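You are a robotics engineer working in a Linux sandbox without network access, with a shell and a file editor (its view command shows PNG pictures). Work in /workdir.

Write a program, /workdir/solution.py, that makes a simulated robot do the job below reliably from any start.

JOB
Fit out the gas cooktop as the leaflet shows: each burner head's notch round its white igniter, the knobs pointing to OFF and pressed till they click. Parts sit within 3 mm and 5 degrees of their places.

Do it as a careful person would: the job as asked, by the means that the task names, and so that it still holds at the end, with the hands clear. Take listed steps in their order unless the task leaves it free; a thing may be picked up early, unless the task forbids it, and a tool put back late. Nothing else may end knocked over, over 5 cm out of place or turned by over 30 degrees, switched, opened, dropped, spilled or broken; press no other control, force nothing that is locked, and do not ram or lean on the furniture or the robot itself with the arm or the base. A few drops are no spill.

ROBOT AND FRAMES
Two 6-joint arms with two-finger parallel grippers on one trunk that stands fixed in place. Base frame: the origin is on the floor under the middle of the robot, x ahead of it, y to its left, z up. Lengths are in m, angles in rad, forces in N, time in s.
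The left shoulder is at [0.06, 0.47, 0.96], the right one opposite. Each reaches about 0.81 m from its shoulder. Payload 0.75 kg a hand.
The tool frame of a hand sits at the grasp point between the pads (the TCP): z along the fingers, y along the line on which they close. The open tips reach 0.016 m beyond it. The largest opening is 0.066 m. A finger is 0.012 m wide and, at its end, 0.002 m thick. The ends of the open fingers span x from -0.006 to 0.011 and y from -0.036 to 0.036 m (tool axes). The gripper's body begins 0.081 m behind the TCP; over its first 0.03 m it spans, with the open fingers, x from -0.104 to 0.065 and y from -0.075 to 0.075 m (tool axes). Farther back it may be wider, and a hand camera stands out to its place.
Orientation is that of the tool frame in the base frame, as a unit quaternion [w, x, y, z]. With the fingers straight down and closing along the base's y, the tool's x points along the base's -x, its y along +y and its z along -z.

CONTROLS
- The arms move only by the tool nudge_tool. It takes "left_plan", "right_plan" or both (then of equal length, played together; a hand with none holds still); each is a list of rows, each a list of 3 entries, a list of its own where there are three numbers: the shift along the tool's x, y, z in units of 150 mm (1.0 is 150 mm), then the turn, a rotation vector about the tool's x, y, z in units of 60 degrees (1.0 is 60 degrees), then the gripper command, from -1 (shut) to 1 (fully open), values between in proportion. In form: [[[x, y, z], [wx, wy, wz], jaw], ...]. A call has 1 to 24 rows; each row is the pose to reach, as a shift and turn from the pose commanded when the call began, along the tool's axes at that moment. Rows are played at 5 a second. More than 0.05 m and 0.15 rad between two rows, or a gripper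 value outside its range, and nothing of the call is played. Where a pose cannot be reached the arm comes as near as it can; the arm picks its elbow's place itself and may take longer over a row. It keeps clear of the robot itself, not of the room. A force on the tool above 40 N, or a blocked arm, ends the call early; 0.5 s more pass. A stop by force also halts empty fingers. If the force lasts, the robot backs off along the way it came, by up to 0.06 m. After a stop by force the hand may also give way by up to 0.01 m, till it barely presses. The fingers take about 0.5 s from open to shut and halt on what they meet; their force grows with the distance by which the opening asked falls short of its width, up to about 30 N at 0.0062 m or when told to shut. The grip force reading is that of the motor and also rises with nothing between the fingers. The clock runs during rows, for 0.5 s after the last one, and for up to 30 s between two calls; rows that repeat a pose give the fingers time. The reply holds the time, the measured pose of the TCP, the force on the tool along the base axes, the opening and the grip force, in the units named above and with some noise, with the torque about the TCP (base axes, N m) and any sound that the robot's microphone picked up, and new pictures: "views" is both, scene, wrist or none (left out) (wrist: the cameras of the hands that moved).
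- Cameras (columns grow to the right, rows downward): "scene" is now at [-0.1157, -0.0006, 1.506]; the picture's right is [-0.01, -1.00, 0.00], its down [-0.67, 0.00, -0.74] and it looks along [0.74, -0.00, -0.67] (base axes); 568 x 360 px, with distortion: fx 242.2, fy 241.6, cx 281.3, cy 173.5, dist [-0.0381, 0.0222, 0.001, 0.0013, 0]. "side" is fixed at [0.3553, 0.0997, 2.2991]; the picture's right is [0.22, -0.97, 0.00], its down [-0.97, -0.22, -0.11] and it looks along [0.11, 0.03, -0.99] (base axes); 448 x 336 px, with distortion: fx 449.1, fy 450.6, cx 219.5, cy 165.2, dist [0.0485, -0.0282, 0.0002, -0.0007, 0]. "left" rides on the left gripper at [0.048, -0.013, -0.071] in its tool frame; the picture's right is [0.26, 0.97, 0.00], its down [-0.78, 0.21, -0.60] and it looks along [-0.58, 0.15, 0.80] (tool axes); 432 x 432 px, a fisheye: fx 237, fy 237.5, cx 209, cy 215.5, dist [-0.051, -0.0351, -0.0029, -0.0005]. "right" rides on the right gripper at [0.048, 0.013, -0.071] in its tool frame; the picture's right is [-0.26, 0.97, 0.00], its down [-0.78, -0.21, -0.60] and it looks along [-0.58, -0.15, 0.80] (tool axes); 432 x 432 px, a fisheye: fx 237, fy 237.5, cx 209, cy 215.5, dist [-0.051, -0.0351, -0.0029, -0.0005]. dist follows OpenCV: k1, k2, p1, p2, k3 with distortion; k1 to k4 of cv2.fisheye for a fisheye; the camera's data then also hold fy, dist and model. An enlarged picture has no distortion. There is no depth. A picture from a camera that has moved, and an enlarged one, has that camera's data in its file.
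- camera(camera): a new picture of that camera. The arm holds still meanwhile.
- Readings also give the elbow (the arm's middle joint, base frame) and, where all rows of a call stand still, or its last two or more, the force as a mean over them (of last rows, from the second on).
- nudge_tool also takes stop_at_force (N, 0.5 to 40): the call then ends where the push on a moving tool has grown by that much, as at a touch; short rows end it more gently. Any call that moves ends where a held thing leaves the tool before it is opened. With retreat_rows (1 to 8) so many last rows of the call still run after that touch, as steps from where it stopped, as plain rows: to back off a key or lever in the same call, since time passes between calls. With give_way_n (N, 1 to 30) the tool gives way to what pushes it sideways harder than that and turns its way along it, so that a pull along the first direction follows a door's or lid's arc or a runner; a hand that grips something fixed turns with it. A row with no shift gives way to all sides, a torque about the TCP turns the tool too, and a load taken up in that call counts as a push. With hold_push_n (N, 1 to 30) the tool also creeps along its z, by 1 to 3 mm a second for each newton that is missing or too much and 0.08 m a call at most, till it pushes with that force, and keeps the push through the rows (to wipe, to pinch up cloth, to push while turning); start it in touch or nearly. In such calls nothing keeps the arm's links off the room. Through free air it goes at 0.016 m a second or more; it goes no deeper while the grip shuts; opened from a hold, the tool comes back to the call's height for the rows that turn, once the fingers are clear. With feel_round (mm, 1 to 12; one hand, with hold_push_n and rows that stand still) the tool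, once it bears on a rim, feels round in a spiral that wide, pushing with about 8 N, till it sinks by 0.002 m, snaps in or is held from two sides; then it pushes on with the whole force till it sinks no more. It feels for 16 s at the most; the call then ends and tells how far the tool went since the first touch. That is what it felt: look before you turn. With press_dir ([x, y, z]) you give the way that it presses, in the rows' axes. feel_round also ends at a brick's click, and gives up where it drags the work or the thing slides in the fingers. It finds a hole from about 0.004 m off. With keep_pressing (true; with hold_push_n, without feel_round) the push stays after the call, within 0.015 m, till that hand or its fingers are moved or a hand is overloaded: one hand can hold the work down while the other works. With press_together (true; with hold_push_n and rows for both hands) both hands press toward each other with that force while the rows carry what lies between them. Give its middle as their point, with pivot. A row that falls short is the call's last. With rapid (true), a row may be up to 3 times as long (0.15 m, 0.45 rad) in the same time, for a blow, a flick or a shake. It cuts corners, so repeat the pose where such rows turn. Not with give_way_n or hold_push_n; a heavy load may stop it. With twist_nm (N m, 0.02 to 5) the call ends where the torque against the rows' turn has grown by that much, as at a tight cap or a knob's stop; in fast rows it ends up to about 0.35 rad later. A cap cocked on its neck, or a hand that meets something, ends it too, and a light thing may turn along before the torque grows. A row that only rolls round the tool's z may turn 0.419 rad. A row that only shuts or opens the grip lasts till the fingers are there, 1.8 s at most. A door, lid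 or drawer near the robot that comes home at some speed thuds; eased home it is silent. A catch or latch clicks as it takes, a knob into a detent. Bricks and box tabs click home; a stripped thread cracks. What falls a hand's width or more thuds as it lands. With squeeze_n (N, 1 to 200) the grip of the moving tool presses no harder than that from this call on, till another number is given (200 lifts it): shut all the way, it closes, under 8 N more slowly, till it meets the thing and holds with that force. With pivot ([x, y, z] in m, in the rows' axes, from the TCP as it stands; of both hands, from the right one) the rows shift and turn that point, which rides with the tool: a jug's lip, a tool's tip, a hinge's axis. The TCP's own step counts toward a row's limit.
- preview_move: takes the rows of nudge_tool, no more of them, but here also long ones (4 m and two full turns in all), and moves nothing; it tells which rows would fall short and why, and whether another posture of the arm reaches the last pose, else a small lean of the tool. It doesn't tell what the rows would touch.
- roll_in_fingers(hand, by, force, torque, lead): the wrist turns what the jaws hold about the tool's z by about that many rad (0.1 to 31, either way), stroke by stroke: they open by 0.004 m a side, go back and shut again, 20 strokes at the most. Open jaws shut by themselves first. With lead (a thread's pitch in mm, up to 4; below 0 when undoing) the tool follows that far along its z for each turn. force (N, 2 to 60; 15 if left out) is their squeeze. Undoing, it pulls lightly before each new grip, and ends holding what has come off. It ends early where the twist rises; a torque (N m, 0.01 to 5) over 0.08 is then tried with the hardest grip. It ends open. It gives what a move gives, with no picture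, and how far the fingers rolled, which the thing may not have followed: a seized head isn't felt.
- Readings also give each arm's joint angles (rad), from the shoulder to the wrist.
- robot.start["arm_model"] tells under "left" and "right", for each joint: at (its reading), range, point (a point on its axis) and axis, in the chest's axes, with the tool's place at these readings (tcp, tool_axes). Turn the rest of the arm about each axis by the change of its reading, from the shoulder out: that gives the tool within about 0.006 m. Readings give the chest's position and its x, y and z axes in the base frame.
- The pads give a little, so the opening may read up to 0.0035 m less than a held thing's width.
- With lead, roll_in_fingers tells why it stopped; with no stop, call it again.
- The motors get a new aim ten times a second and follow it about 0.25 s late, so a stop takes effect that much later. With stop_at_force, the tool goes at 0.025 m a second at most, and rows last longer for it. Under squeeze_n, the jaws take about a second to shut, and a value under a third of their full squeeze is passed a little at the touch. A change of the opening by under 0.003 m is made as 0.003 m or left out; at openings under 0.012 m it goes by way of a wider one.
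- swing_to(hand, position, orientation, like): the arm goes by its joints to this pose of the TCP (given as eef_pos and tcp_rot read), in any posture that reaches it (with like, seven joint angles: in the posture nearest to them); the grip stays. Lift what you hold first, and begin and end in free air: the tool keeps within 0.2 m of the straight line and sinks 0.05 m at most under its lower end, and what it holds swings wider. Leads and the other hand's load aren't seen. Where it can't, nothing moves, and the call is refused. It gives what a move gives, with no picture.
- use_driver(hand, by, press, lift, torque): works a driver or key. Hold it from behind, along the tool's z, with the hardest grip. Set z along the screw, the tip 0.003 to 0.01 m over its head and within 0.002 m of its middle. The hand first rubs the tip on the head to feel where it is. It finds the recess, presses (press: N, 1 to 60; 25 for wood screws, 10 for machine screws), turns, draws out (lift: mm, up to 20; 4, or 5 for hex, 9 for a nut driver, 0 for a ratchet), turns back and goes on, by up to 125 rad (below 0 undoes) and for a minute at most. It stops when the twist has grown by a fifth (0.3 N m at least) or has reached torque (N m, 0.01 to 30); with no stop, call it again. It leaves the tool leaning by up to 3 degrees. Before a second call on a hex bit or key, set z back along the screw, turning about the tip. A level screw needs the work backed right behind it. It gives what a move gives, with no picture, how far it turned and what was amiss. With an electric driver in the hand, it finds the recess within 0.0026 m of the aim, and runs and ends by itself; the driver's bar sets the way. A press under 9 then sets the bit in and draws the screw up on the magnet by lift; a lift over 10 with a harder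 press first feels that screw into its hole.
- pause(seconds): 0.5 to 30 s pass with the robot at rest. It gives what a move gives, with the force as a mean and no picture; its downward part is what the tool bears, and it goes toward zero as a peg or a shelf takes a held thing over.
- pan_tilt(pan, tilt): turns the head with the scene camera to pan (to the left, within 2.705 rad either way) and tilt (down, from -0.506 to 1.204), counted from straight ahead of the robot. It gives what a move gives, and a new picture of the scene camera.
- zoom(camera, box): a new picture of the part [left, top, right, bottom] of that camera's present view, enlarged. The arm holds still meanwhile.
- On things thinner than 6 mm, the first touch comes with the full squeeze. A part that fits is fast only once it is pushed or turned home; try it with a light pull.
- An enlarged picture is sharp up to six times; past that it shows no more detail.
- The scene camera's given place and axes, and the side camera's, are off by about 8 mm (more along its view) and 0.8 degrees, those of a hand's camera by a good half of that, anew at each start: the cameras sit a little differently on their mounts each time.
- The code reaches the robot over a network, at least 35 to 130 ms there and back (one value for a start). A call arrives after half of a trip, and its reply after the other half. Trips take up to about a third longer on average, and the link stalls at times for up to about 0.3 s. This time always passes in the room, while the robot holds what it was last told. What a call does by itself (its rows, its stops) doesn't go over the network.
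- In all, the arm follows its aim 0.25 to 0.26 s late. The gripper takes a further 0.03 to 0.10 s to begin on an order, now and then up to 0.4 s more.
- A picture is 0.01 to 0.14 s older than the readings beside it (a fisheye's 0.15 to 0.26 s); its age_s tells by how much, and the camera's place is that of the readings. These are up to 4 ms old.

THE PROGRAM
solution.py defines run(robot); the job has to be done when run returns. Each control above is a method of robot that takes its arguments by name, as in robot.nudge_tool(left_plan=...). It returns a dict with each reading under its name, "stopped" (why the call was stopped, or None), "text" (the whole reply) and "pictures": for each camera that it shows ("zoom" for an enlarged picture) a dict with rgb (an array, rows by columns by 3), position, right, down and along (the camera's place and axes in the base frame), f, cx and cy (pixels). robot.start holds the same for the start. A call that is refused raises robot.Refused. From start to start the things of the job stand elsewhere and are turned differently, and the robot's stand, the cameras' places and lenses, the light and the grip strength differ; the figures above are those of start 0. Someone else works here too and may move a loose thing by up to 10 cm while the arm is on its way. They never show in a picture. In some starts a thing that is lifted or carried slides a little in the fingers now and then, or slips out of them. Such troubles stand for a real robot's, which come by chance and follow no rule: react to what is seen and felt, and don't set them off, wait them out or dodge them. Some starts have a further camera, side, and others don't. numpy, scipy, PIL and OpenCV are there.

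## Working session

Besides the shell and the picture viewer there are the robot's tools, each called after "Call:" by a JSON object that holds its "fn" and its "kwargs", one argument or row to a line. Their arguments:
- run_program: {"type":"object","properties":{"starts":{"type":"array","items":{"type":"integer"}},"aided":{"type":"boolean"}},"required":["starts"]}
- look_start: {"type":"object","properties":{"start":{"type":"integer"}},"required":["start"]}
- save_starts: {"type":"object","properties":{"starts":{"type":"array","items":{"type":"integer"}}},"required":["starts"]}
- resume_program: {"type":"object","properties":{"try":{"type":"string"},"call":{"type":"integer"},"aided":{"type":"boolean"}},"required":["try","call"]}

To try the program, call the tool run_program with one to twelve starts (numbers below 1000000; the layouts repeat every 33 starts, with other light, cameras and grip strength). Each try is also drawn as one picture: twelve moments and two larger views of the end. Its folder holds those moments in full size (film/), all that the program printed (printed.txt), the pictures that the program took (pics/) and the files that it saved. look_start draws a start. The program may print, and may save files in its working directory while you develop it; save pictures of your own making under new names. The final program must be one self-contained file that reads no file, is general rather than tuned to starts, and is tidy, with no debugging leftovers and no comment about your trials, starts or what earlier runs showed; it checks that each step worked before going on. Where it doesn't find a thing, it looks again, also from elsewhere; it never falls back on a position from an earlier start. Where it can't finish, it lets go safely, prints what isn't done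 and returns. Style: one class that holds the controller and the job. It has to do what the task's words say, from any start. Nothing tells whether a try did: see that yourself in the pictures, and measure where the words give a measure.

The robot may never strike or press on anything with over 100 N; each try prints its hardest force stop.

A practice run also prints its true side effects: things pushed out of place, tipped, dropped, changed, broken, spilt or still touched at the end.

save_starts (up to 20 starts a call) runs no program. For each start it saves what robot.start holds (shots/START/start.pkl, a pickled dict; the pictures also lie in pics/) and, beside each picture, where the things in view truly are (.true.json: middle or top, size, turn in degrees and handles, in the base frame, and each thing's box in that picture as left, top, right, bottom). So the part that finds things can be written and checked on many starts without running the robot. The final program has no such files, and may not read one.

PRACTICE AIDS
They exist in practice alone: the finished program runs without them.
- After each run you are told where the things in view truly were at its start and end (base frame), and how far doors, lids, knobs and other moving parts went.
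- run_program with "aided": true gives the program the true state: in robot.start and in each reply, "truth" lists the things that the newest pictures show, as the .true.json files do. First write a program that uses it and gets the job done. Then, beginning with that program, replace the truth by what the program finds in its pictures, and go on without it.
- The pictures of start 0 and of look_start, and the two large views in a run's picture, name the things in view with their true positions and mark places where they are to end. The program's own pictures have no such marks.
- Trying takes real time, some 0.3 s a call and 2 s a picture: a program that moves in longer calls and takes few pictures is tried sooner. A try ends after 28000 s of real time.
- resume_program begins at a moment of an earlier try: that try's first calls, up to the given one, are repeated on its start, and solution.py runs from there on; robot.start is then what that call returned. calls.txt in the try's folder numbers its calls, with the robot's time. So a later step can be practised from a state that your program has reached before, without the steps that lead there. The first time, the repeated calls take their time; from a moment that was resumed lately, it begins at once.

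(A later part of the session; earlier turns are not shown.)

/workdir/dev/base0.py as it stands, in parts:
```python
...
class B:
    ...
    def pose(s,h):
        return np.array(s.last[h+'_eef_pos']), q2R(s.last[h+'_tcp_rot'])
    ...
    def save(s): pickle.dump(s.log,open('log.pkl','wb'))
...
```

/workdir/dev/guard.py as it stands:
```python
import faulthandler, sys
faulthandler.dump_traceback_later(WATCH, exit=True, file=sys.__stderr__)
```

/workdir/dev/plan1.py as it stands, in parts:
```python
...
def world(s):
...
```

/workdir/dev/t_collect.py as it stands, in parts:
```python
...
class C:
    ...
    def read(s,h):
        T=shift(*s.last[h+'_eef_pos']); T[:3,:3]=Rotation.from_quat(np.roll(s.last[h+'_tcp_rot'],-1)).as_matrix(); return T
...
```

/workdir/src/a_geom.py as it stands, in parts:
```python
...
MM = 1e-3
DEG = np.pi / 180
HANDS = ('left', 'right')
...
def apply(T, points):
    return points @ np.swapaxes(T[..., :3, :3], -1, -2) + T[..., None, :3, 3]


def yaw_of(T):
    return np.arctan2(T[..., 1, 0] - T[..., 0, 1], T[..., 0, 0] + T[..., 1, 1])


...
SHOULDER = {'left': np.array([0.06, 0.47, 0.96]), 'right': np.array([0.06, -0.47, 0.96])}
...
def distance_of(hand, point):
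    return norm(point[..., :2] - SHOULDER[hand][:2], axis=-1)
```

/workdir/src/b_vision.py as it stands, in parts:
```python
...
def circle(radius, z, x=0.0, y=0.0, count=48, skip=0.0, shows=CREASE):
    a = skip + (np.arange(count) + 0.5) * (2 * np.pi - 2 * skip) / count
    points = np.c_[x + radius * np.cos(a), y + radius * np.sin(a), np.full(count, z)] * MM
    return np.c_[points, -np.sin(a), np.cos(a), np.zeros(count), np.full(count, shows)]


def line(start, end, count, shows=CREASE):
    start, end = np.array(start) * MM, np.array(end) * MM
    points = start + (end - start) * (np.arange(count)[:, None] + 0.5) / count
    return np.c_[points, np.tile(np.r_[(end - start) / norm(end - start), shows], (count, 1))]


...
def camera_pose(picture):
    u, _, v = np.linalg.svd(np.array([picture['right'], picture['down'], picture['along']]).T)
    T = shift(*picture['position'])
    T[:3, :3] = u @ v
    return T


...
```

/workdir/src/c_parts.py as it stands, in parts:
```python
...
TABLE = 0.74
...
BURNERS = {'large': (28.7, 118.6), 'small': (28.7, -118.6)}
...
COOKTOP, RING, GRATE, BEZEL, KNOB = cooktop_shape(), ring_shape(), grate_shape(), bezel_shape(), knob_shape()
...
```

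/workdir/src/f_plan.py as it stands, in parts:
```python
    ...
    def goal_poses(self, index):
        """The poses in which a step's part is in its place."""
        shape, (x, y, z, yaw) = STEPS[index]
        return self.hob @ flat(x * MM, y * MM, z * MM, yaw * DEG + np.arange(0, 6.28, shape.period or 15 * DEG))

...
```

```bash
cd /workdir && cat src/f_plan.py src/g_handle.py dev/t_harness.py dev/build.py dev/t_a.py
```

```text
    # ------------------------------------------------------------ planning

    def goal_poses(self, index):
        """The poses in which a step's part is in its place."""
        shape, (x, y, z, yaw) = STEPS[index]
        return self.hob @ flat(x * MM, y * MM, z * MM, yaw * DEG + np.arange(0, 6.28, shape.period or 15 * DEG))

    def rate(self, hand, shape, poses, maps, wanted=True, seating=False):
        """Cost of each hold on a part at each of the poses; infinite where the arm falls short or would touch."""
        tools = poses[:, None] @ shape.holds[wanted]
        tools = tools.reshape(len(poses), -1, 4, 4)
        q = inverse(hand, np.array([tools, shift(z=shape.clear + 0.02) @ tools]))
        room = joint_room(q).min(0)
        usable = (room > 0) & (tools[..., 1, 3] - HAND * tools[..., 1, 2] > -0.47)
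        fingers, body = hand_points(shape.opening)
        fingers = fingers[fingers[:, 2] < (0.01 if seating else 0.02)]
        tight = [self.clearance(heights, tools[usable], points) for heights, points in zip(maps, (fingers, body, fingers))]
        cost = np.full(room.shape, np.inf)
        cost[usable] = (0.25 / (room[usable] + 0.06) + 0.6 * q[0][usable][:, 3] ** 2 + 0.05 * q[0][usable][:, 5] ** 2
                        + np.where((tight[0] > -0.0005) & (tight[1] > 0.008), 0, np.inf)
                        + 1.5 * (tight[2] < -0.0005) + 1.0 * (tight[1] < 0.02))
        full = np.full((len(poses), len(shape.holds)), np.inf)
        full[:, wanted] = cost + shape.effort[wanted] / 2
        return full

    def free_spots(self, part, heights):
        """Places on the table, among those the things stood in, where a part can be put down."""
        bare = np.zeros(heights.shape, np.uint8)
        cv2.fillConvexPoly(bare, self.table, 1)
        bare &= heights < self.hob[2, 3] - PLATE * MM + 0.001
        room = cv2.distanceTransform(bare, cv2.DIST_L2, 5) * 0.002
        spots = grid(np.arange(0.3, 0.85, 0.015), np.arange(-0.4, 0.7, 0.015))
        spots = spots[sample(room, (spots + [0, 0.7]) * 500) > part.shape.radius + 0.008]
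        spots = np.vstack([part.pose[:2, 3], spots[np.argsort(np.maximum(*(distance_of(h, spots) for h in HANDS)))]])
        chosen = []
        for spot in spots:
            if len(chosen) < 30 and all(norm(spot - other) > 0.02 for other in chosen):
                chosen.append(spot)
        return chosen

    def plan(self, index, part):
        """The cheapest way to bring a part to a step's place: at once, or by way of the table."""
        shape, goals, everything = part.shape, self.goal_poses(index), np.ones(len(part.shape.holds), bool)
        maps = [self.height_map(margin, part) for margin in (0.003, 0.01, 0.009)]
        take = {hand: self.rate(hand, shape, part.pose[None], maps, everything)[0] for hand in HANDS}
        give = {hand: self.rate(hand, shape, goals, maps, everything, seating=True) for hand in HANDS}
        best = Record(cost=np.inf, reachable=min(give[hand].min() for hand in HANDS))

        def consider(best, hand, poses, costs, final):
            where, hold = np.unravel_index(np.argmin(costs), costs.shape)
            if costs[where, hold] >= best.cost:
                return best
            return Record(cost=costs[where, hold], reachable=best.reachable, part=part, hand=hand,
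                          hold=shape.holds[hold], target=poses[where], final=final)

        for hand in HANDS:
            best = consider(best, hand, goals, take[hand] + 1.5 * give[hand], True)
        if best.cost < 1.5 * best.reachable + 6 or np.isinf(best.reachable):
            return best
        onward = {hand: 1.5 * give[hand].min(0) for hand in HANDS}
        for x, y in self.free_spots(part, maps[0]):
            poses = flat(x, y, self.hob[2, 3] - PLATE * MM, yaw_of(part.pose) + np.arange(0, 360, 15) * DEG)
            there = {hand: self.rate(hand, shape, poses, maps, np.isfinite(take[hand]) | np.isfinite(onward[hand]))
                     for hand in HANDS}
            rest = np.min([(there[hand] + onward[hand]).min(1) for hand in HANDS], 0)[:, None]
            for hand in HANDS:
                best = consider(best, hand, poses, 0.6 * (take[hand] + there[hand]) + rest + 3, False)
        return best

    # ------------------------------------------------------------ handling

    def refresh(self, hand, part, wide):
        """Finds a loose part with the hand's camera and notes its pose."""
        fit = self.locate_part(self.hand_view(hand), part, part.pose, wide)
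        if fit.support < 0.5:
            raise Setback(f'the {part.shape.name} is not where it was')
        turned = yaw_of(fit.pose) - yaw_of(part.pose) if part.shape.period else 0.0
        part.pose = flat(*fit.pose[:3, 3], yaw_of(part.pose) + turned)

    def pick(self, move):
        hand, part, shape = move.hand, move.part, move.part.shape
        tips = np.array([(0.003, side * shape.opening / 2, 0.016) for side in (1, -1)])
        depth = shape.height - apply(move.hold, tips)[:, 2].min() + 0.008
        self.park(HANDS[hand == 'left'])
        self.travel(hand, shift(z=depth + 0.03) @ part.pose @ move.hold, shape.opening)
        self.refresh(hand, part, 0.012)
        self.settle(hand, shift(z=depth) @ part.pose @ move.hold, tips, 0.002)
        self.refresh(hand, part, 0.0045)
        self.settle(hand, part.pose @ move.hold, tips, 0.0012, depth)
        self.set_jaw(hand, 0.0, squeeze_n=shape.squeeze)
        if not -0.005 < self.opening(hand) - shape.width < 0.004:
            raise Setback(f'the fingers missed the {shape.name}')
        grip = inv(self.tool(hand)) @ part.pose
        grip[1, 3] = inv(move.hold)[1, 3]
        self.held = Record(part=part, hand=hand, grip=grip)

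    def carry(self, target):
        """Takes the held part, level and no higher than needed, round the shoulder to the target pose."""
        hand, shape, hold = self.held.hand, self.held.part.shape, inv(self.held.grip)
        start, end = self.tool(hand), target @ hold
        heights = self.height_map(0.012)
        points = np.vstack([apply(self.held.grip, shape.plain[::3, :3]), *hand_points(shape.width)])
        share = np.linspace(0, 1, 25)
        polar = np.array([(azimuth_of(hand, T[:3, 3]), distance_of(hand, T[:3, 3])) for T in (start, end)])
        azimuth, distance = (polar[0] + (polar[1] - polar[0]) * share[:, None]).T
        turned = wrap(yaw_of(target) - yaw_of(start @ self.held.grip))
        best = None
        for angle in (turned, turned - np.sign(turned) * 2 * np.pi):
            for bow in (0, 0.03, 0.07, -0.04):
                path = turn('z', angle * (share - 1)) @ end
                out = distance - bow * np.sin(np.pi * share)
                path[:, :2, 3] = SHOULDER[hand][:2] + out[:, None] * np.c_[np.cos(azimuth), np.sin(azimuth)]
                needed = end[2, 3] + 0.016 - self.clearance(heights, path, points)
                needed = np.maximum(needed, np.r_[start[2, 3], needed[1:-1], end[2, 3]])
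                path[:, 2, 3] = (needed - 0.004 * np.maximum(np.abs(grid(range(25), range(25)) @ [1, -1]) - 2, 0)
                                 .reshape(25, 25)).max(1)
                q = inverse(hand, path)
                cost = (np.abs(np.diff(q, axis=0)).max(1) ** 2).sum() + 5 * max(0, 0.05 - joint_room(q[1:-1]).min())
                if best is None or cost < best[0]:
                    best = cost, path
        path = best[1]
        keep = max(2, int(max(norm(np.diff(path[:, :3, 3], axis=0), axis=1).sum() / 0.03, abs(turned) / 0.12)) + 1)
        path = path[np.unique(np.linspace(0, 24, keep).round().astype(int))]
        self.play(hand, [path[0], *path, path[-1], path[-1]])

    def look_at_load(self, with_hob):
        view = self.hand_view(self.held.hand)
        fit = self.locate_held(view)
        if with_hob:
            self.locate_hob(view)
        return fit

    def bring(self, move):
        """Brings the held part to above its seat; returns the seat's pose on the cooktop."""
        hand, shape = move.hand, move.part.shape
        goal = inv(self.hob) @ move.target
        self.rise(hand, 0.02)
        self.look_at_load(False)
        self.carry(shift(z=shape.clear + 0.015) @ move.target)
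        self.look_at_load(True)
        self.hover(goal, shape.clear + 0.01, 0.002)
        self.look_at_load(True)
        return goal

    def hover(self, goal, height, tolerance):
        """Settles the held part so far above a pose on the cooktop."""
        shape, grip = self.held.part.shape, self.held.grip
        return self.settle(self.held.hand, shift(z=height) @ self.hob @ goal @ inv(grip), apply(grip, shape.pegs),
                           tolerance, 0.01)

    def let_go(self):
        hand, shape = self.held.hand, self.held.part.shape
        self.held = None
        self.set_jaw(hand, shape.opening, squeeze_n=200)
        self.rise(hand, 0.04)


import pickle, time, os, sys, traceback
np.set_printoptions(precision=1, suppress=True, linewidth=200)
LOG=open('log.txt','w',buffering=1)
def log(*a): print(*a,file=LOG)
SHAPES={s.name:s for s,_ in STEPS}
def fmt(v): return '[%s | %s]'%(' '.join('%.1f'%x for x in v[:3]*1e3),' '.join('%.1f'%x for x in v[3:]/DEG))
class Dev(CooktopFitter):
    n=0; npic=0; truth=None
    def call(s,control,**kw):
        r=CooktopFitter.call(s,control,**kw); s.n+=1
        if r.get('truth'): s.truth=r['truth']
        if r.get('stopped'): log(s.n,'STOP',r['stopped'])
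        extra=[l for l in r.get('text','').split('\n') if l and 'joints allow' not in l and not l.startswith(('left_','right_','clock','chest','head pan','truth'))]
        if extra and control not in('camera','zoom','pan_tilt'): log(s.n,'TEXT',' / '.join(extra)[:300])
        return r
    def state(s):
        d=dict(vars(s)); d.pop('robot'); d.pop('found',None); d['reading']={k:v for k,v in s.reading.items() if k!='pictures'}
        d['parts']=[dict(vars(p),shape=p.shape.name) for p in s.parts]; d['held']=s.held and dict(vars(s.held),part=[i for i,p in enumerate(s.parts) if p is s.held.part][0])
        return d
    def restore(s,d):
        vars(s).update(d); s.parts=[Record(**dict(p,shape=SHAPES[p['shape']])) for p in d['parts']]
        s.held=d['held'] and Record(**dict(d['held'],part=s.parts[d['held']['part']]))
    def mark(s,name=''):
        pickle.dump(s.state(),open(f'state_{s.n}.pkl','wb')); log('=== MARK',s.n,name,'t',s.reading['clock'],'cpu',round(time.process_time()))
    def resume(s):
        if s.robot.start['clock']<1: return False
        import glob
        st=s.robot.start; key=lambda r: np.r_[r['left_eef_pos'],r['right_eef_pos'],r['left_joint angles'],r['right_joint angles'],r['clock']*1e-3]
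        fs=sorted(glob.glob('/workdir/runs/*/state_*.pkl'),reverse=True); log('start',st['clock'],st['left_eef_pos'],len(fs),os.getcwd())
        ds=[pickle.load(open(f,'rb')) for f in fs]; e=[norm(key(d['reading'])-key(st)) for d in ds]; i=int(np.argmin(e))
        s.restore(ds[i]); s.target=ds[i].get('target',{h:s.tool(h) for h in HANDS}); s.n=int(fs[i].split('_')[-1][:-4]); log('resumed',fs[i],e[i]); return True
    def hand_view(s,hand,picture=None,reading=None):
        if picture is None:
            picture=s.call('camera',camera=hand)['pictures'][hand]
            pickle.dump((hand,picture,s.state()),open(f'view_{s.n}.pkl','wb'))
        v=CooktopFitter.hand_view(s,hand,picture,reading); v.rgb=picture['rgb']; v.n=s.n; v.im=np.array(v.rgb,np.uint8).copy(); return v
    def draw(s,v,shape,T,col,E=None):
        E=visible_edges(v,shape,T) if E is None else E
        for u in project(v,apply(T,E[:,:3])): cv2.circle(v.im,(int(u[0]*16),int(u[1]*16)),9,col,-1,cv2.LINE_AA,4)
        cv2.imwrite(f'fit_{v.n:04d}.png',v.im[...,::-1])
    def locate_hob(s,v):
        H=s.hob; f=CooktopFitter.locate_hob(s,v); log(s.n,' hob',fmt(untwist(inv(H)@f.pose)),'sup %.2f %d'%(f.support,f.count)); s.draw(v,COOKTOP,f.pose,(0,255,0),s.hob_edges(v,f.pose)); return f
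    def locate_part(s,v,part,expected,*a,**k):
        f=CooktopFitter.locate_part(s,v,part,expected,*a,**k); log(s.n,' part',part.shape.name,fmt(gap(f.pose,expected)),'sup %.2f %d'%(f.support,f.count)); s.draw(v,part.shape,f.pose,(255,0,255)); return f
    def locate_held(s,v):
        g=s.held.grip; f=CooktopFitter.locate_held(s,v); log(s.n,' held',fmt(gap(inv(v.tool)@f.pose,g)),'sup %.2f %d'%(f.support,f.count),'tilt %.1f'%(tilt_of(f.pose)/DEG),'op',s.opening(s.held.hand)); s.draw(v,s.held.part.shape,f.pose,(255,0,255)); return f
    def miss(s,hand,T,points):
        e=CooktopFitter.miss(s,hand,T,points); log(s.n,'   miss',e[np.argmax(norm(e,axis=1))]*1e3,'F',s.reading[hand+'_wrist_force']); return e
    def scene_view(s):
        v=CooktopFitter.scene_view(s); pickle.dump((v,s.state()),open(f'scene_{s.n}.pkl','wb')); return v

    def choose(s,i):
        b=min((s.plan(i,p) for p in s.parts[i:] if p.shape is STEPS[i][0]),key=lambda b:b.cost)
        j=[k for k,p in enumerate(s.parts) if p is b.part][0]; s.parts[i],s.parts[j]=s.parts[j],s.parts[i]
        log('PLAN',i,b.part.shape.name,b.hand,'lean %.0f cost %.1f'%(np.arccos(-b.hold[2,2])/DEG,b.cost),b.final); return b
    def rel(s,goal,tag=''):
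        f=s.look_at_load(True); hand=s.held.hand
        log(s.n,'  >>',tag,'part vs goal',fmt(gap(s.tool(hand)@s.held.grip,s.hob@goal)),'cmd-read',fmt(gap(s.command[hand],s.read_pose(hand))),'F',s.reading[hand+'_wrist_force'])
    def fix_table(s):
        if s.table is None:
            pts=np.vstack([apply(p.pose,p.shape.edges[:,:3]) for p in s.parts]+[apply(s.hob,COOKTOP.edges[:,:3])])
            s.table=cv2.convexHull(((pts[:,:2]+[0,0.7])*500).astype(np.int32))

    def zoomat(s,h,point,half,name):
        v=CooktopFitter.hand_view(s,h); u=project(v,point); box=[int(u[0]-half),int(u[1]-half),int(u[0]+half),int(u[1]+half)]
        r=s.call('zoom',camera=h,box=box); p=r['pictures']['zoom']; cv2.imwrite(name+'.png',np.array(p['rgb'])[...,::-1])
        base=camera_pose(s.call('camera',camera=h)['pictures'][h]); pose=v.pose@inv(base)@camera_pose(p)
        pickle.dump((p,pose,s.state()),open(name+'.pkl','wb'))

    def tru(s,name,T):
        ts=[t for t in s.truth if name in t['name']]
        if not ts: return None
        t=min(ts,key=lambda t:norm(np.array(t['centre'])-T[:3,3])); return t['centre'],t['tilt'],t['yaw']
    def trial(s,m,goal,off,how):
        hand,shape=m.hand,m.part.shape
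        s.hover(inv(s.hob)@shift(off[0]*MM,off[1]*MM)@s.hob@goal,shape.depth+0.004,0.0007)
        a=gap(s.tool(hand)@s.held.grip,s.hob@goal)
        try: how(hand,a[2])
        except Setback as e: log('setback',e)
        b=gap(s.tool(hand)@s.held.grip,s.hob@goal); F=s.reading[hand+'_wrist_force']; g,H=s.held.grip,s.hob
        s.look_at_load(True); c=gap(s.tool(hand)@s.held.grip,s.hob@goal)
        log('TRIAL',shape.name,fmt(a),'->',fmt(b),'vis',fmt(c),'F',F,s.tru(shape.name,s.hob@goal)); s.hob=H; s.held.grip=g
    def again(s,m,goal):
        s.rise(m.hand,m.part.shape.clear+0.012); s.hover(goal,m.part.shape.clear+0.01,0.003); s.look_at_load(True)
    def lower(s,h,d,**k): return s.glide(h,np.array([0,0,-d]),0.004,**k)
    def feel(s,hand,r=4,f=5):
        s.play(hand,[s.command[hand]]*2,hold_push_n=f,feel_round=r,press_dir=(-s.command[hand][2,:3]).tolist()); s.command[hand]=s.read_pose(hand)
import glob,sys
src=''.join(open(f).read() for f in sorted(glob.glob('/workdir/src/*.py')))
if len(sys.argv)>1:
    src+='\nWATCH=%s\n'%(sys.argv[2] if len(sys.argv)>2 else 900)+open('/workdir/dev/guard.py').read()+open('/workdir/dev/t_harness.py').read()+open(f'/workdir/dev/t_{sys.argv[1]}.py').read()
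compile(src,'s','exec'); open('/workdir/solution.py','w').write(src); print(src.count('\n'),'lines')
def run(robot):
    s=Dev(robot); s.resume(); h=s.held.hand; goal=inv(s.hob)@s.goal_poses(10)[0]
    try:
        s.hover(goal,0.024,0.0007); a=gap(s.tool(h)@s.held.grip,s.hob@goal); s.lower(h,a[2])
        for k in range(9):
            r=s.lower(h,0.003); log(k,fmt(gap(s.tool(h)@s.held.grip,s.hob@goal)),'F',r[h+'_wrist_force'],[(k,v) for k,v in r.items() if 'sound' in k or 'hear' in k])
            if k%2==0:
                g=s.held.grip; s.look_at_load(False); s.held.grip=g; log(s.tru('control knob',s.hob@goal))
        s.rise(h,0.025); s.let_go()
    except Exception: traceback.print_exc(file=LOG); print('EXC')
```

```bash
cd /workdir && cat dev/plan1.py dev/off.py dev/guard.py dev/lg.sh dev/t_start.py dev/mont.py; ls shots; ls shots/0 shots/0/pics; cat lay.py
```

```text
import sys,glob,json,time,pickle
for f in sorted(glob.glob('/workdir/src/*.py')): src=globals().get('src','')+open(f).read()
exec(src)
np.set_printoptions(precision=2, suppress=True, linewidth=200)
def world(s):
    st=pickle.load(open(f'/workdir/shots/{s}/start.pkl','rb')); th={}
    for f in glob.glob(f'/workdir/shots/{s}/pics/*.true.json'):
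        for t in json.load(open(f))['things']: th[(t['name'],tuple(t['centre']))]=t
    th=list(th.values()); c=CooktopFitter(Record(start=st))
    h=[t for t in th if t['name']=='gas cooktop'][0]; c.hob=flat(*h['centre'][:2],TABLE+PLATE*MM,(h['yaw']+90)*DEG)
    for p in c.parts:
        m=[t for t in th if p.shape.name in t['name'] and not (p.shape.name=='knob' and 'bezel' in t['name'])]
        if not m: return None
        t=m[0]; th.remove(t); p.pose=flat(*t['centre'][:2],TABLE,(t['yaw']+{'head':-90,'knob':90}.get(p.shape.name[-4:],0))*DEG)
    pts=np.vstack([apply(p.pose,p.shape.edges[:,:3]) for p in c.parts]+[apply(c.hob,COOKTOP.edges[:,:3])])
    c.table=cv2.convexHull(((pts[:,:2]+[0,0.7])*500).astype(np.int32))
    return c
def lean(T): return np.arccos(-T[2,2])/DEG
if __name__=='__main__':
  for s in map(int,sys.argv[1:]):
    c=world(s)
    if c is None: print(s,'incomplete'); continue
    out=[]; t0=time.time()
    for i,(shape,_) in enumerate(STEPS):
        txt=''
        for leg in range(3):
            b=min((c.plan(i,p) for p in c.parts[i:] if p.shape is shape),key=lambda b:b.cost)
            if np.isinf(b.cost): txt+='X(%.0f)'%b.reachable; b.part=c.parts[i]; b.target=c.goal_poses(i)[0]; b.final=True
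            else: txt+='%s%.0f/%.0f'%(b.hand[0].upper(),lean(b.hold),b.cost)+('' if b.final else '>')
            j=[k for k,p in enumerate(c.parts) if p is b.part][0]; c.parts[i],c.parts[j]=c.parts[j],c.parts[i]
            b.part.pose=b.target
            if b.final: b.part.fitted=True; b.part.pose=inv(c.hob)@b.target; break
        out.append(txt)
    print(s,c.hob[:2,3],round(yaw_of(c.hob)/DEG),' '.join(out),'%.0fs'%(time.time()-t0),flush=True)
import sys,glob,json,time,pickle,os,PIL.Image as I
src=''.join(open(f).read() for f in sorted(glob.glob('/workdir/src/*.py')))
exec(src)
np.set_printoptions(precision=2, suppress=True, linewidth=200)
SHAPES={s.name:s for s,_ in STEPS}
def fmt(v): return '[%s | %s]'%(' '.join('%.1f'%x for x in v[:3]*1e3),' '.join('%.1f'%x for x in v[3:]/DEG))
def mk(d):
    c=CooktopFitter.__new__(CooktopFitter); vars(c).update(d); c.parts=[Record(**dict(p,shape=SHAPES[p['shape']])) for p in d['parts']]
    c.held=d['held'] and Record(**dict(d['held'],part=c.parts[d['held']['part']])); return c
def loadview(path):
    hand,pic,d=pickle.load(open(path,'rb')); c=mk(d); v=c.hand_view(hand,pic); v.rgb=np.array(pic['rgb'],np.uint8); v.hand=hand; v.truth=d['reading'].get('truth'); return c,v
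def show(ims,cols,name='m'):
    h=max(i.shape[0] for i in ims); w=max(i.shape[1] for i in ims); W=np.zeros((h*((len(ims)+cols-1)//cols),w*cols,3),np.uint8)
    for k,i in enumerate(ims): W[k//cols*h:k//cols*h+i.shape[0],k%cols*w:k%cols*w+i.shape[1]]=i if i.ndim==3 else i[...,None]
    I.fromarray(W).save(f'/workdir/pics/{name}.png')
def crop(v,centre,half,k,layers=(),gamma=0.7):
    x0,y0=int(centre[0]-half),int(centre[1]-half)
    im=cv2.warpAffine(v.rgb,np.array([[k,0,-x0*k],[0,k,-y0*k]],float),(int(2*half*k),)*2,flags=cv2.INTER_CUBIC)
    im=(255*(im/255.)**gamma).astype(np.uint8)
    for P,col in layers:
        for u in (project(v,P)-[x0,y0])*k: cv2.circle(im,(int(u[0]*16),int(u[1]*16)),14,col,-1,cv2.LINE_AA,4)
    return im
import faulthandler, sys
faulthandler.dump_traceback_later(WATCH, exit=True, file=sys.__stderr__)
sed 's/\(miss.*\) F \[.*/\1/' $1/log.txt | awk '/miss \[/{sub(/.*miss /,""); gsub(/  +/," "); printf "%s",$0; next}{print " " $0}'
def report(s,truth):
    hob=[t for t in truth if t['name']=='gas cooktop'][0]; D=flat(*hob['centre'][:2],s.hob[2,3],(hob['yaw']+90)*DEG)@inv(s.hob); log('hob',fmt(untwist(inv(D))))
    for p in s.parts:
        if p.pose is None: log(p.shape.name,'MISSING'); print(p.shape.name,'MISSING'); continue
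        T=D@p.pose; t=min([t for t in truth if p.shape.name in t['name']],key=lambda t:norm(T[:2,3]-t['centre'][:2])); e=(T[:2,3]-t['centre'][:2])*1e3
        dy=wrap(yaw_of(T)-(t['yaw']+{'head':-90,'knob':90}.get(p.shape.name[-4:],0))*DEG,p.shape.period)/DEG if p.shape.period else 0
        log(p.shape.name,e,round(dy,1))
        if norm(e)>5 or abs(dy)>8: print(p.shape.name,e,round(dy,1))
def run(robot):
    s=Dev(robot); truth=robot.start['truth']
    for h in HANDS: s.swing_home(h)
    s.survey(); s.mark('surveyed'); report(s,s.truth if len(s.truth)>12 else truth)
    s.calibrate(); s.mark('calibrated'); log({h:s.offsets[h]/DEG for h in HANDS},s.hob[:3,3]*1e3)
import sys
from PIL import Image, ImageDraw
def mont(files,out,cols=3,scale=1.0,label=True):
    ims=[Image.open(f).convert('RGB') for f in files]
    ims=[i.resize((int(i.width*scale),int(i.height*scale)),Image.LANCZOS) for i in ims]
    w=max(i.width for i in ims);h=max(i.height for i in ims)
    W=Image.new('RGB',(w*cols,h*((len(ims)+cols-1)//cols)))
    for k,i in enumerate(ims):
        if label: ImageDraw.Draw(i).text((2,2),files[k].split('/')[-1][:-4],fill=(255,255,0))
        W.paste(i,((k%cols)*w,(k//cols)*h))
    W.save(out)
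if __name__=='__main__':
    mont(sys.argv[3:],'/workdir/pics/m.png',int(sys.argv[1]),float(sys.argv[2]))
0
1
10
11
12
13
14
15
16
17
18
19
2
3
4
5
6
7
8
9
shots/0:
pics
start.pkl

shots/0/pics:
000_left.json
000_left.png
000_left.true.json
000_right.json
000_right.png
000_right.true.json
000_scene.json
000_scene.png
000_scene.true.json
000_side.json
000_side.png
000_side.true.json
import pickle, json, glob, numpy as np
for s in range(20):
    st = pickle.load(open(f'shots/{s}/start.pkl','rb'))
    th = {}
    for f in glob.glob(f'shots/{s}/pics/*.true.json'):
        for t in json.load(open(f))['things']:
            th[(t['name'],tuple(t['centre']))]=t
    print('---',s, list(st['pictures'].keys()), 'L',st['left_eef_pos'],'R',st['right_eef_pos'], st['head pan, tilt'] if 'head pan, tilt' in st else None, st['chest position'])
    if s<6:
      for k,t in sorted(th.items()):
        print('   ',t['name'],t['centre'],t['size'],t['yaw'],t['tilt'],t['foot_top_z'])
    else:
      print('   ', [(t['name'][:12],t['centre'],t['yaw']) for k,t in sorted(th.items()) if t['name'] in('gas cooktop',)], len(th), set(k[0] for k in th)-{'gas cooktop','drip ring','large burner head','small burner head','large burner cap','small burner cap','burner grate','knob bezel','control knob'})
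```

View /workdir/start0/pics/000_scene.png

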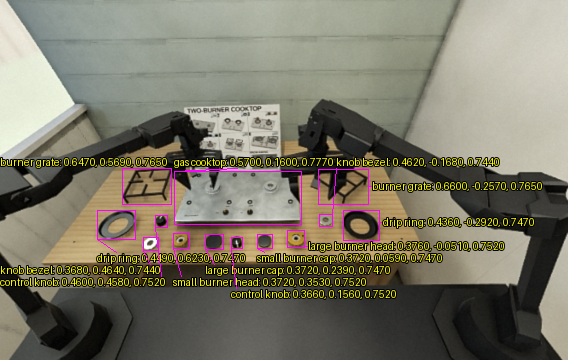

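```bash
cd /workdir && cat > dev/lay2.py <<'E'
import sys; sys.argv=sys.argv[:1]
exec(open('/workdir/dev/plan1.py').read().split("if __name__")[0])
import PIL.Image as I
K=330
def px(p): return (int((0.85-p[1])*K),int((0.95-p[0])*K))
ims=[]
for s in range(20):
    c=world(s); im=np.full((int(0.75*K),int(1.4*K),3),255,np.uint8)
    if c is not None:
        for h,col in zip(HANDS,((255,0,0),(0,0,255))):
            for r in (0.6,0.72,0.76): cv2.circle(im,px(SHOULDER[h]),int(r*K),col,1)
        for sh,T in [(COOKTOP,c.hob)]+[(p.shape,p.pose) for p in c.parts]:
            for q in apply(T,sh.edges[:,:3]): cv2.circle(im,px(q),0,(0,0,0),-1)
        for (x,y),r in zip(BURNERS.values(),(9,6)): cv2.circle(im,px(apply(c.hob,np.array([[x,y,0]])*MM)[0]),r,(0,150,0),2)
        d=[[round(float(distance_of(h,c.goal_poses(i)[0][:3,3])),3) for h in HANDS] for i in (0,1,8,9)]
        print(s,c.hob[:2,3],round(yaw_of(c.hob)/DEG),d, 'parts min dist max',max(min(distance_of(h,p.pose[:3,3]) for h in HANDS) for p in c.parts).round(3))
    cv2.putText(im,str(s),(5,20),0,0.7,(0,0,0),2); ims.append(im)
I.fromarray(np.vstack([np.hstack(ims[i:i+4]) for i in range(0,20,4)])).save('/workdir/pics/m.png')
E
timeout 200 python3 dev/lay2.py
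```

```text
0 [0.57 0.16] 0 [[0.572, 0.922], [0.688, 0.743], [0.488, 0.79], [0.543, 0.714]] parts min dist max 0.637
1 [0.58 0.21] -5 [[0.581, 0.976], [0.661, 0.78], [0.475, 0.851], [0.513, 0.771]] parts min dist max 0.701
2 [0.54 0.2 ] 2 [[0.522, 0.937], [0.638, 0.753], [0.437, 0.807], [0.492, 0.73]] parts min dist max 0.649
3 [0.58 0.13] -8 [[0.609, 0.908], [0.705, 0.714], [0.513, 0.783], [0.558, 0.703]] parts min dist max 0.667
4 [0.58 0.19] -179 [[0.636, 0.736], [0.518, 0.922], [0.702, 0.878], [0.664, 0.943]] parts min dist max 0.66
5 [0.65 0.11] -3 [[0.665, 0.933], [0.774, 0.763], [0.577, 0.798], [0.626, 0.725]] parts min dist max 0.709
6 [0.55 0.27] 1 [[0.519, 0.996], [0.609, 0.804], [0.417, 0.868], [0.461, 0.789]] parts min dist max 0.648
7 [0.58 0.2 ] 3 [[0.563, 0.96], [0.676, 0.786], [0.477, 0.826], [0.53, 0.752]] parts min dist max 0.698
8 [0.55 0.19] -1 [[0.548, 0.94], [0.654, 0.752], [0.457, 0.811], [0.507, 0.732]] parts min dist max 0.573
9 [0.53 0.26] -3 [[0.517, 0.984], [0.597, 0.783], [0.41, 0.862], [0.449, 0.78]] parts min dist max 0.692
10 [0.57 0.17] -1 [[0.57, 0.926], [0.682, 0.743], [0.484, 0.795], [0.536, 0.718]] parts min dist max 0.698
11 [0.58 0.13] 4 [[0.582, 0.904], [0.717, 0.74], [0.513, 0.766], [0.574, 0.696]] parts min dist max 0.656
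12 [0.59 0.2 ] 2 [[0.576, 0.967], [0.684, 0.791], [0.487, 0.833], [0.538, 0.759]] parts min dist max 0.728
13 [0.57 0.15] 0 [[0.57, 0.914], [0.69, 0.735], [0.489, 0.782], [0.544, 0.706]] parts min dist max 0.703
14 [0.62 0.21] 0 [[0.605, 0.992], [0.7, 0.813], [0.508, 0.859], [0.552, 0.784]] parts min dist max 0.684
15 [0.59 0.2 ] -4 [[0.584, 0.969], [0.671, 0.777], [0.482, 0.842], [0.523, 0.763]] parts min dist max 0.696
16 [0.63 0.1 ] -174 [[0.739, 0.717], [0.587, 0.87], [0.786, 0.865], [0.735, 0.917]] parts min dist max 0.726
17 [0.62 0.1 ] 0 [[0.642, 0.91], [0.765, 0.746], [0.564, 0.772], [0.62, 0.702]] parts min dist max 0.73
18 [0.6  0.12] 0 [[0.615, 0.91], [0.737, 0.74], [0.536, 0.774], [0.592, 0.702]] parts min dist max 0.672
19 [0.6  0.18] 2 [[0.593, 0.954], [0.707, 0.782], [0.508, 0.818], [0.561, 0.746]] parts min dist max 0.671
```

View /workdir/pics/m.png

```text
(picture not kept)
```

```bash
cd /workdir && cat > dev/r3.py <<'E'
import sys; sys.argv=sys.argv[:1]
exec(open('/workdir/dev/plan1.py').read().split("if __name__")[0])
import PIL.Image as I
ims=[]; K=300
for s in range(20):
    st=pickle.load(open(f'/workdir/shots/{s}/start.pkl','rb')); p=st['pictures']['scene']; T=camera_pose(p)
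    X,Y=np.meshgrid(np.linspace(1.05,0.15,int(.9*K)),np.linspace(0.95,-0.6,int(1.55*K)),indexing='ij')
    P=(np.stack([X,Y,np.full(X.shape,TABLE)],-1)-T[:3,3])@T[:3,:3]
    u=cv2.projectPoints(P.reshape(-1,3),np.zeros(3),np.zeros(3),np.array([[p['f'],0,p['cx']],[0,p['fy'],p['cy']],[0,0,1]]),np.array(p['dist'],float))[0].reshape(*X.shape,2).astype(np.float32)
    im=cv2.remap(np.array(p['rgb'],np.uint8),u[...,0],u[...,1],cv2.INTER_CUBIC)
    for x in (0.2,0.3,0.4): cv2.line(im,(0,int((1.05-x)*K)),(im.shape[1],int((1.05-x)*K)),(0,255,0),1)
    cv2.line(im,(int(.95*K),0),(int(.95*K),300),(0,255,0),1)
    cv2.putText(im,str(s),(5,20),0,0.7,(255,0,0),2); ims.append(im)
I.fromarray(np.vstack([np.hstack(ims[i:i+4]) for i in range(0,20,4)])).save('/workdir/pics/m.png')
th=json.load(open('/workdir/shots/0/pics/000_scene.true.json'))['things']
for t in th: print(t['name'],t['size'])
E
timeout 200 python3 dev/r3.py
```

```text
gas cooktop [0.46, 0.27, 0.074]
drip ring [0.128, 0.128, 0.014]
large burner head [0.059, 0.059, 0.024]
large burner cap [0.06, 0.06, 0.014]
burner grate [0.165, 0.165, 0.051]
knob bezel [0.046, 0.046, 0.008]
drip ring [0.128, 0.128, 0.014]
small burner head [0.049, 0.049, 0.024]
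small burner cap [0.05, 0.05, 0.014]
burner grate [0.165, 0.165, 0.051]
knob bezel [0.046, 0.046, 0.008]
control knob [0.036, 0.036, 0.025]
control knob [0.036, 0.036, 0.025]
```

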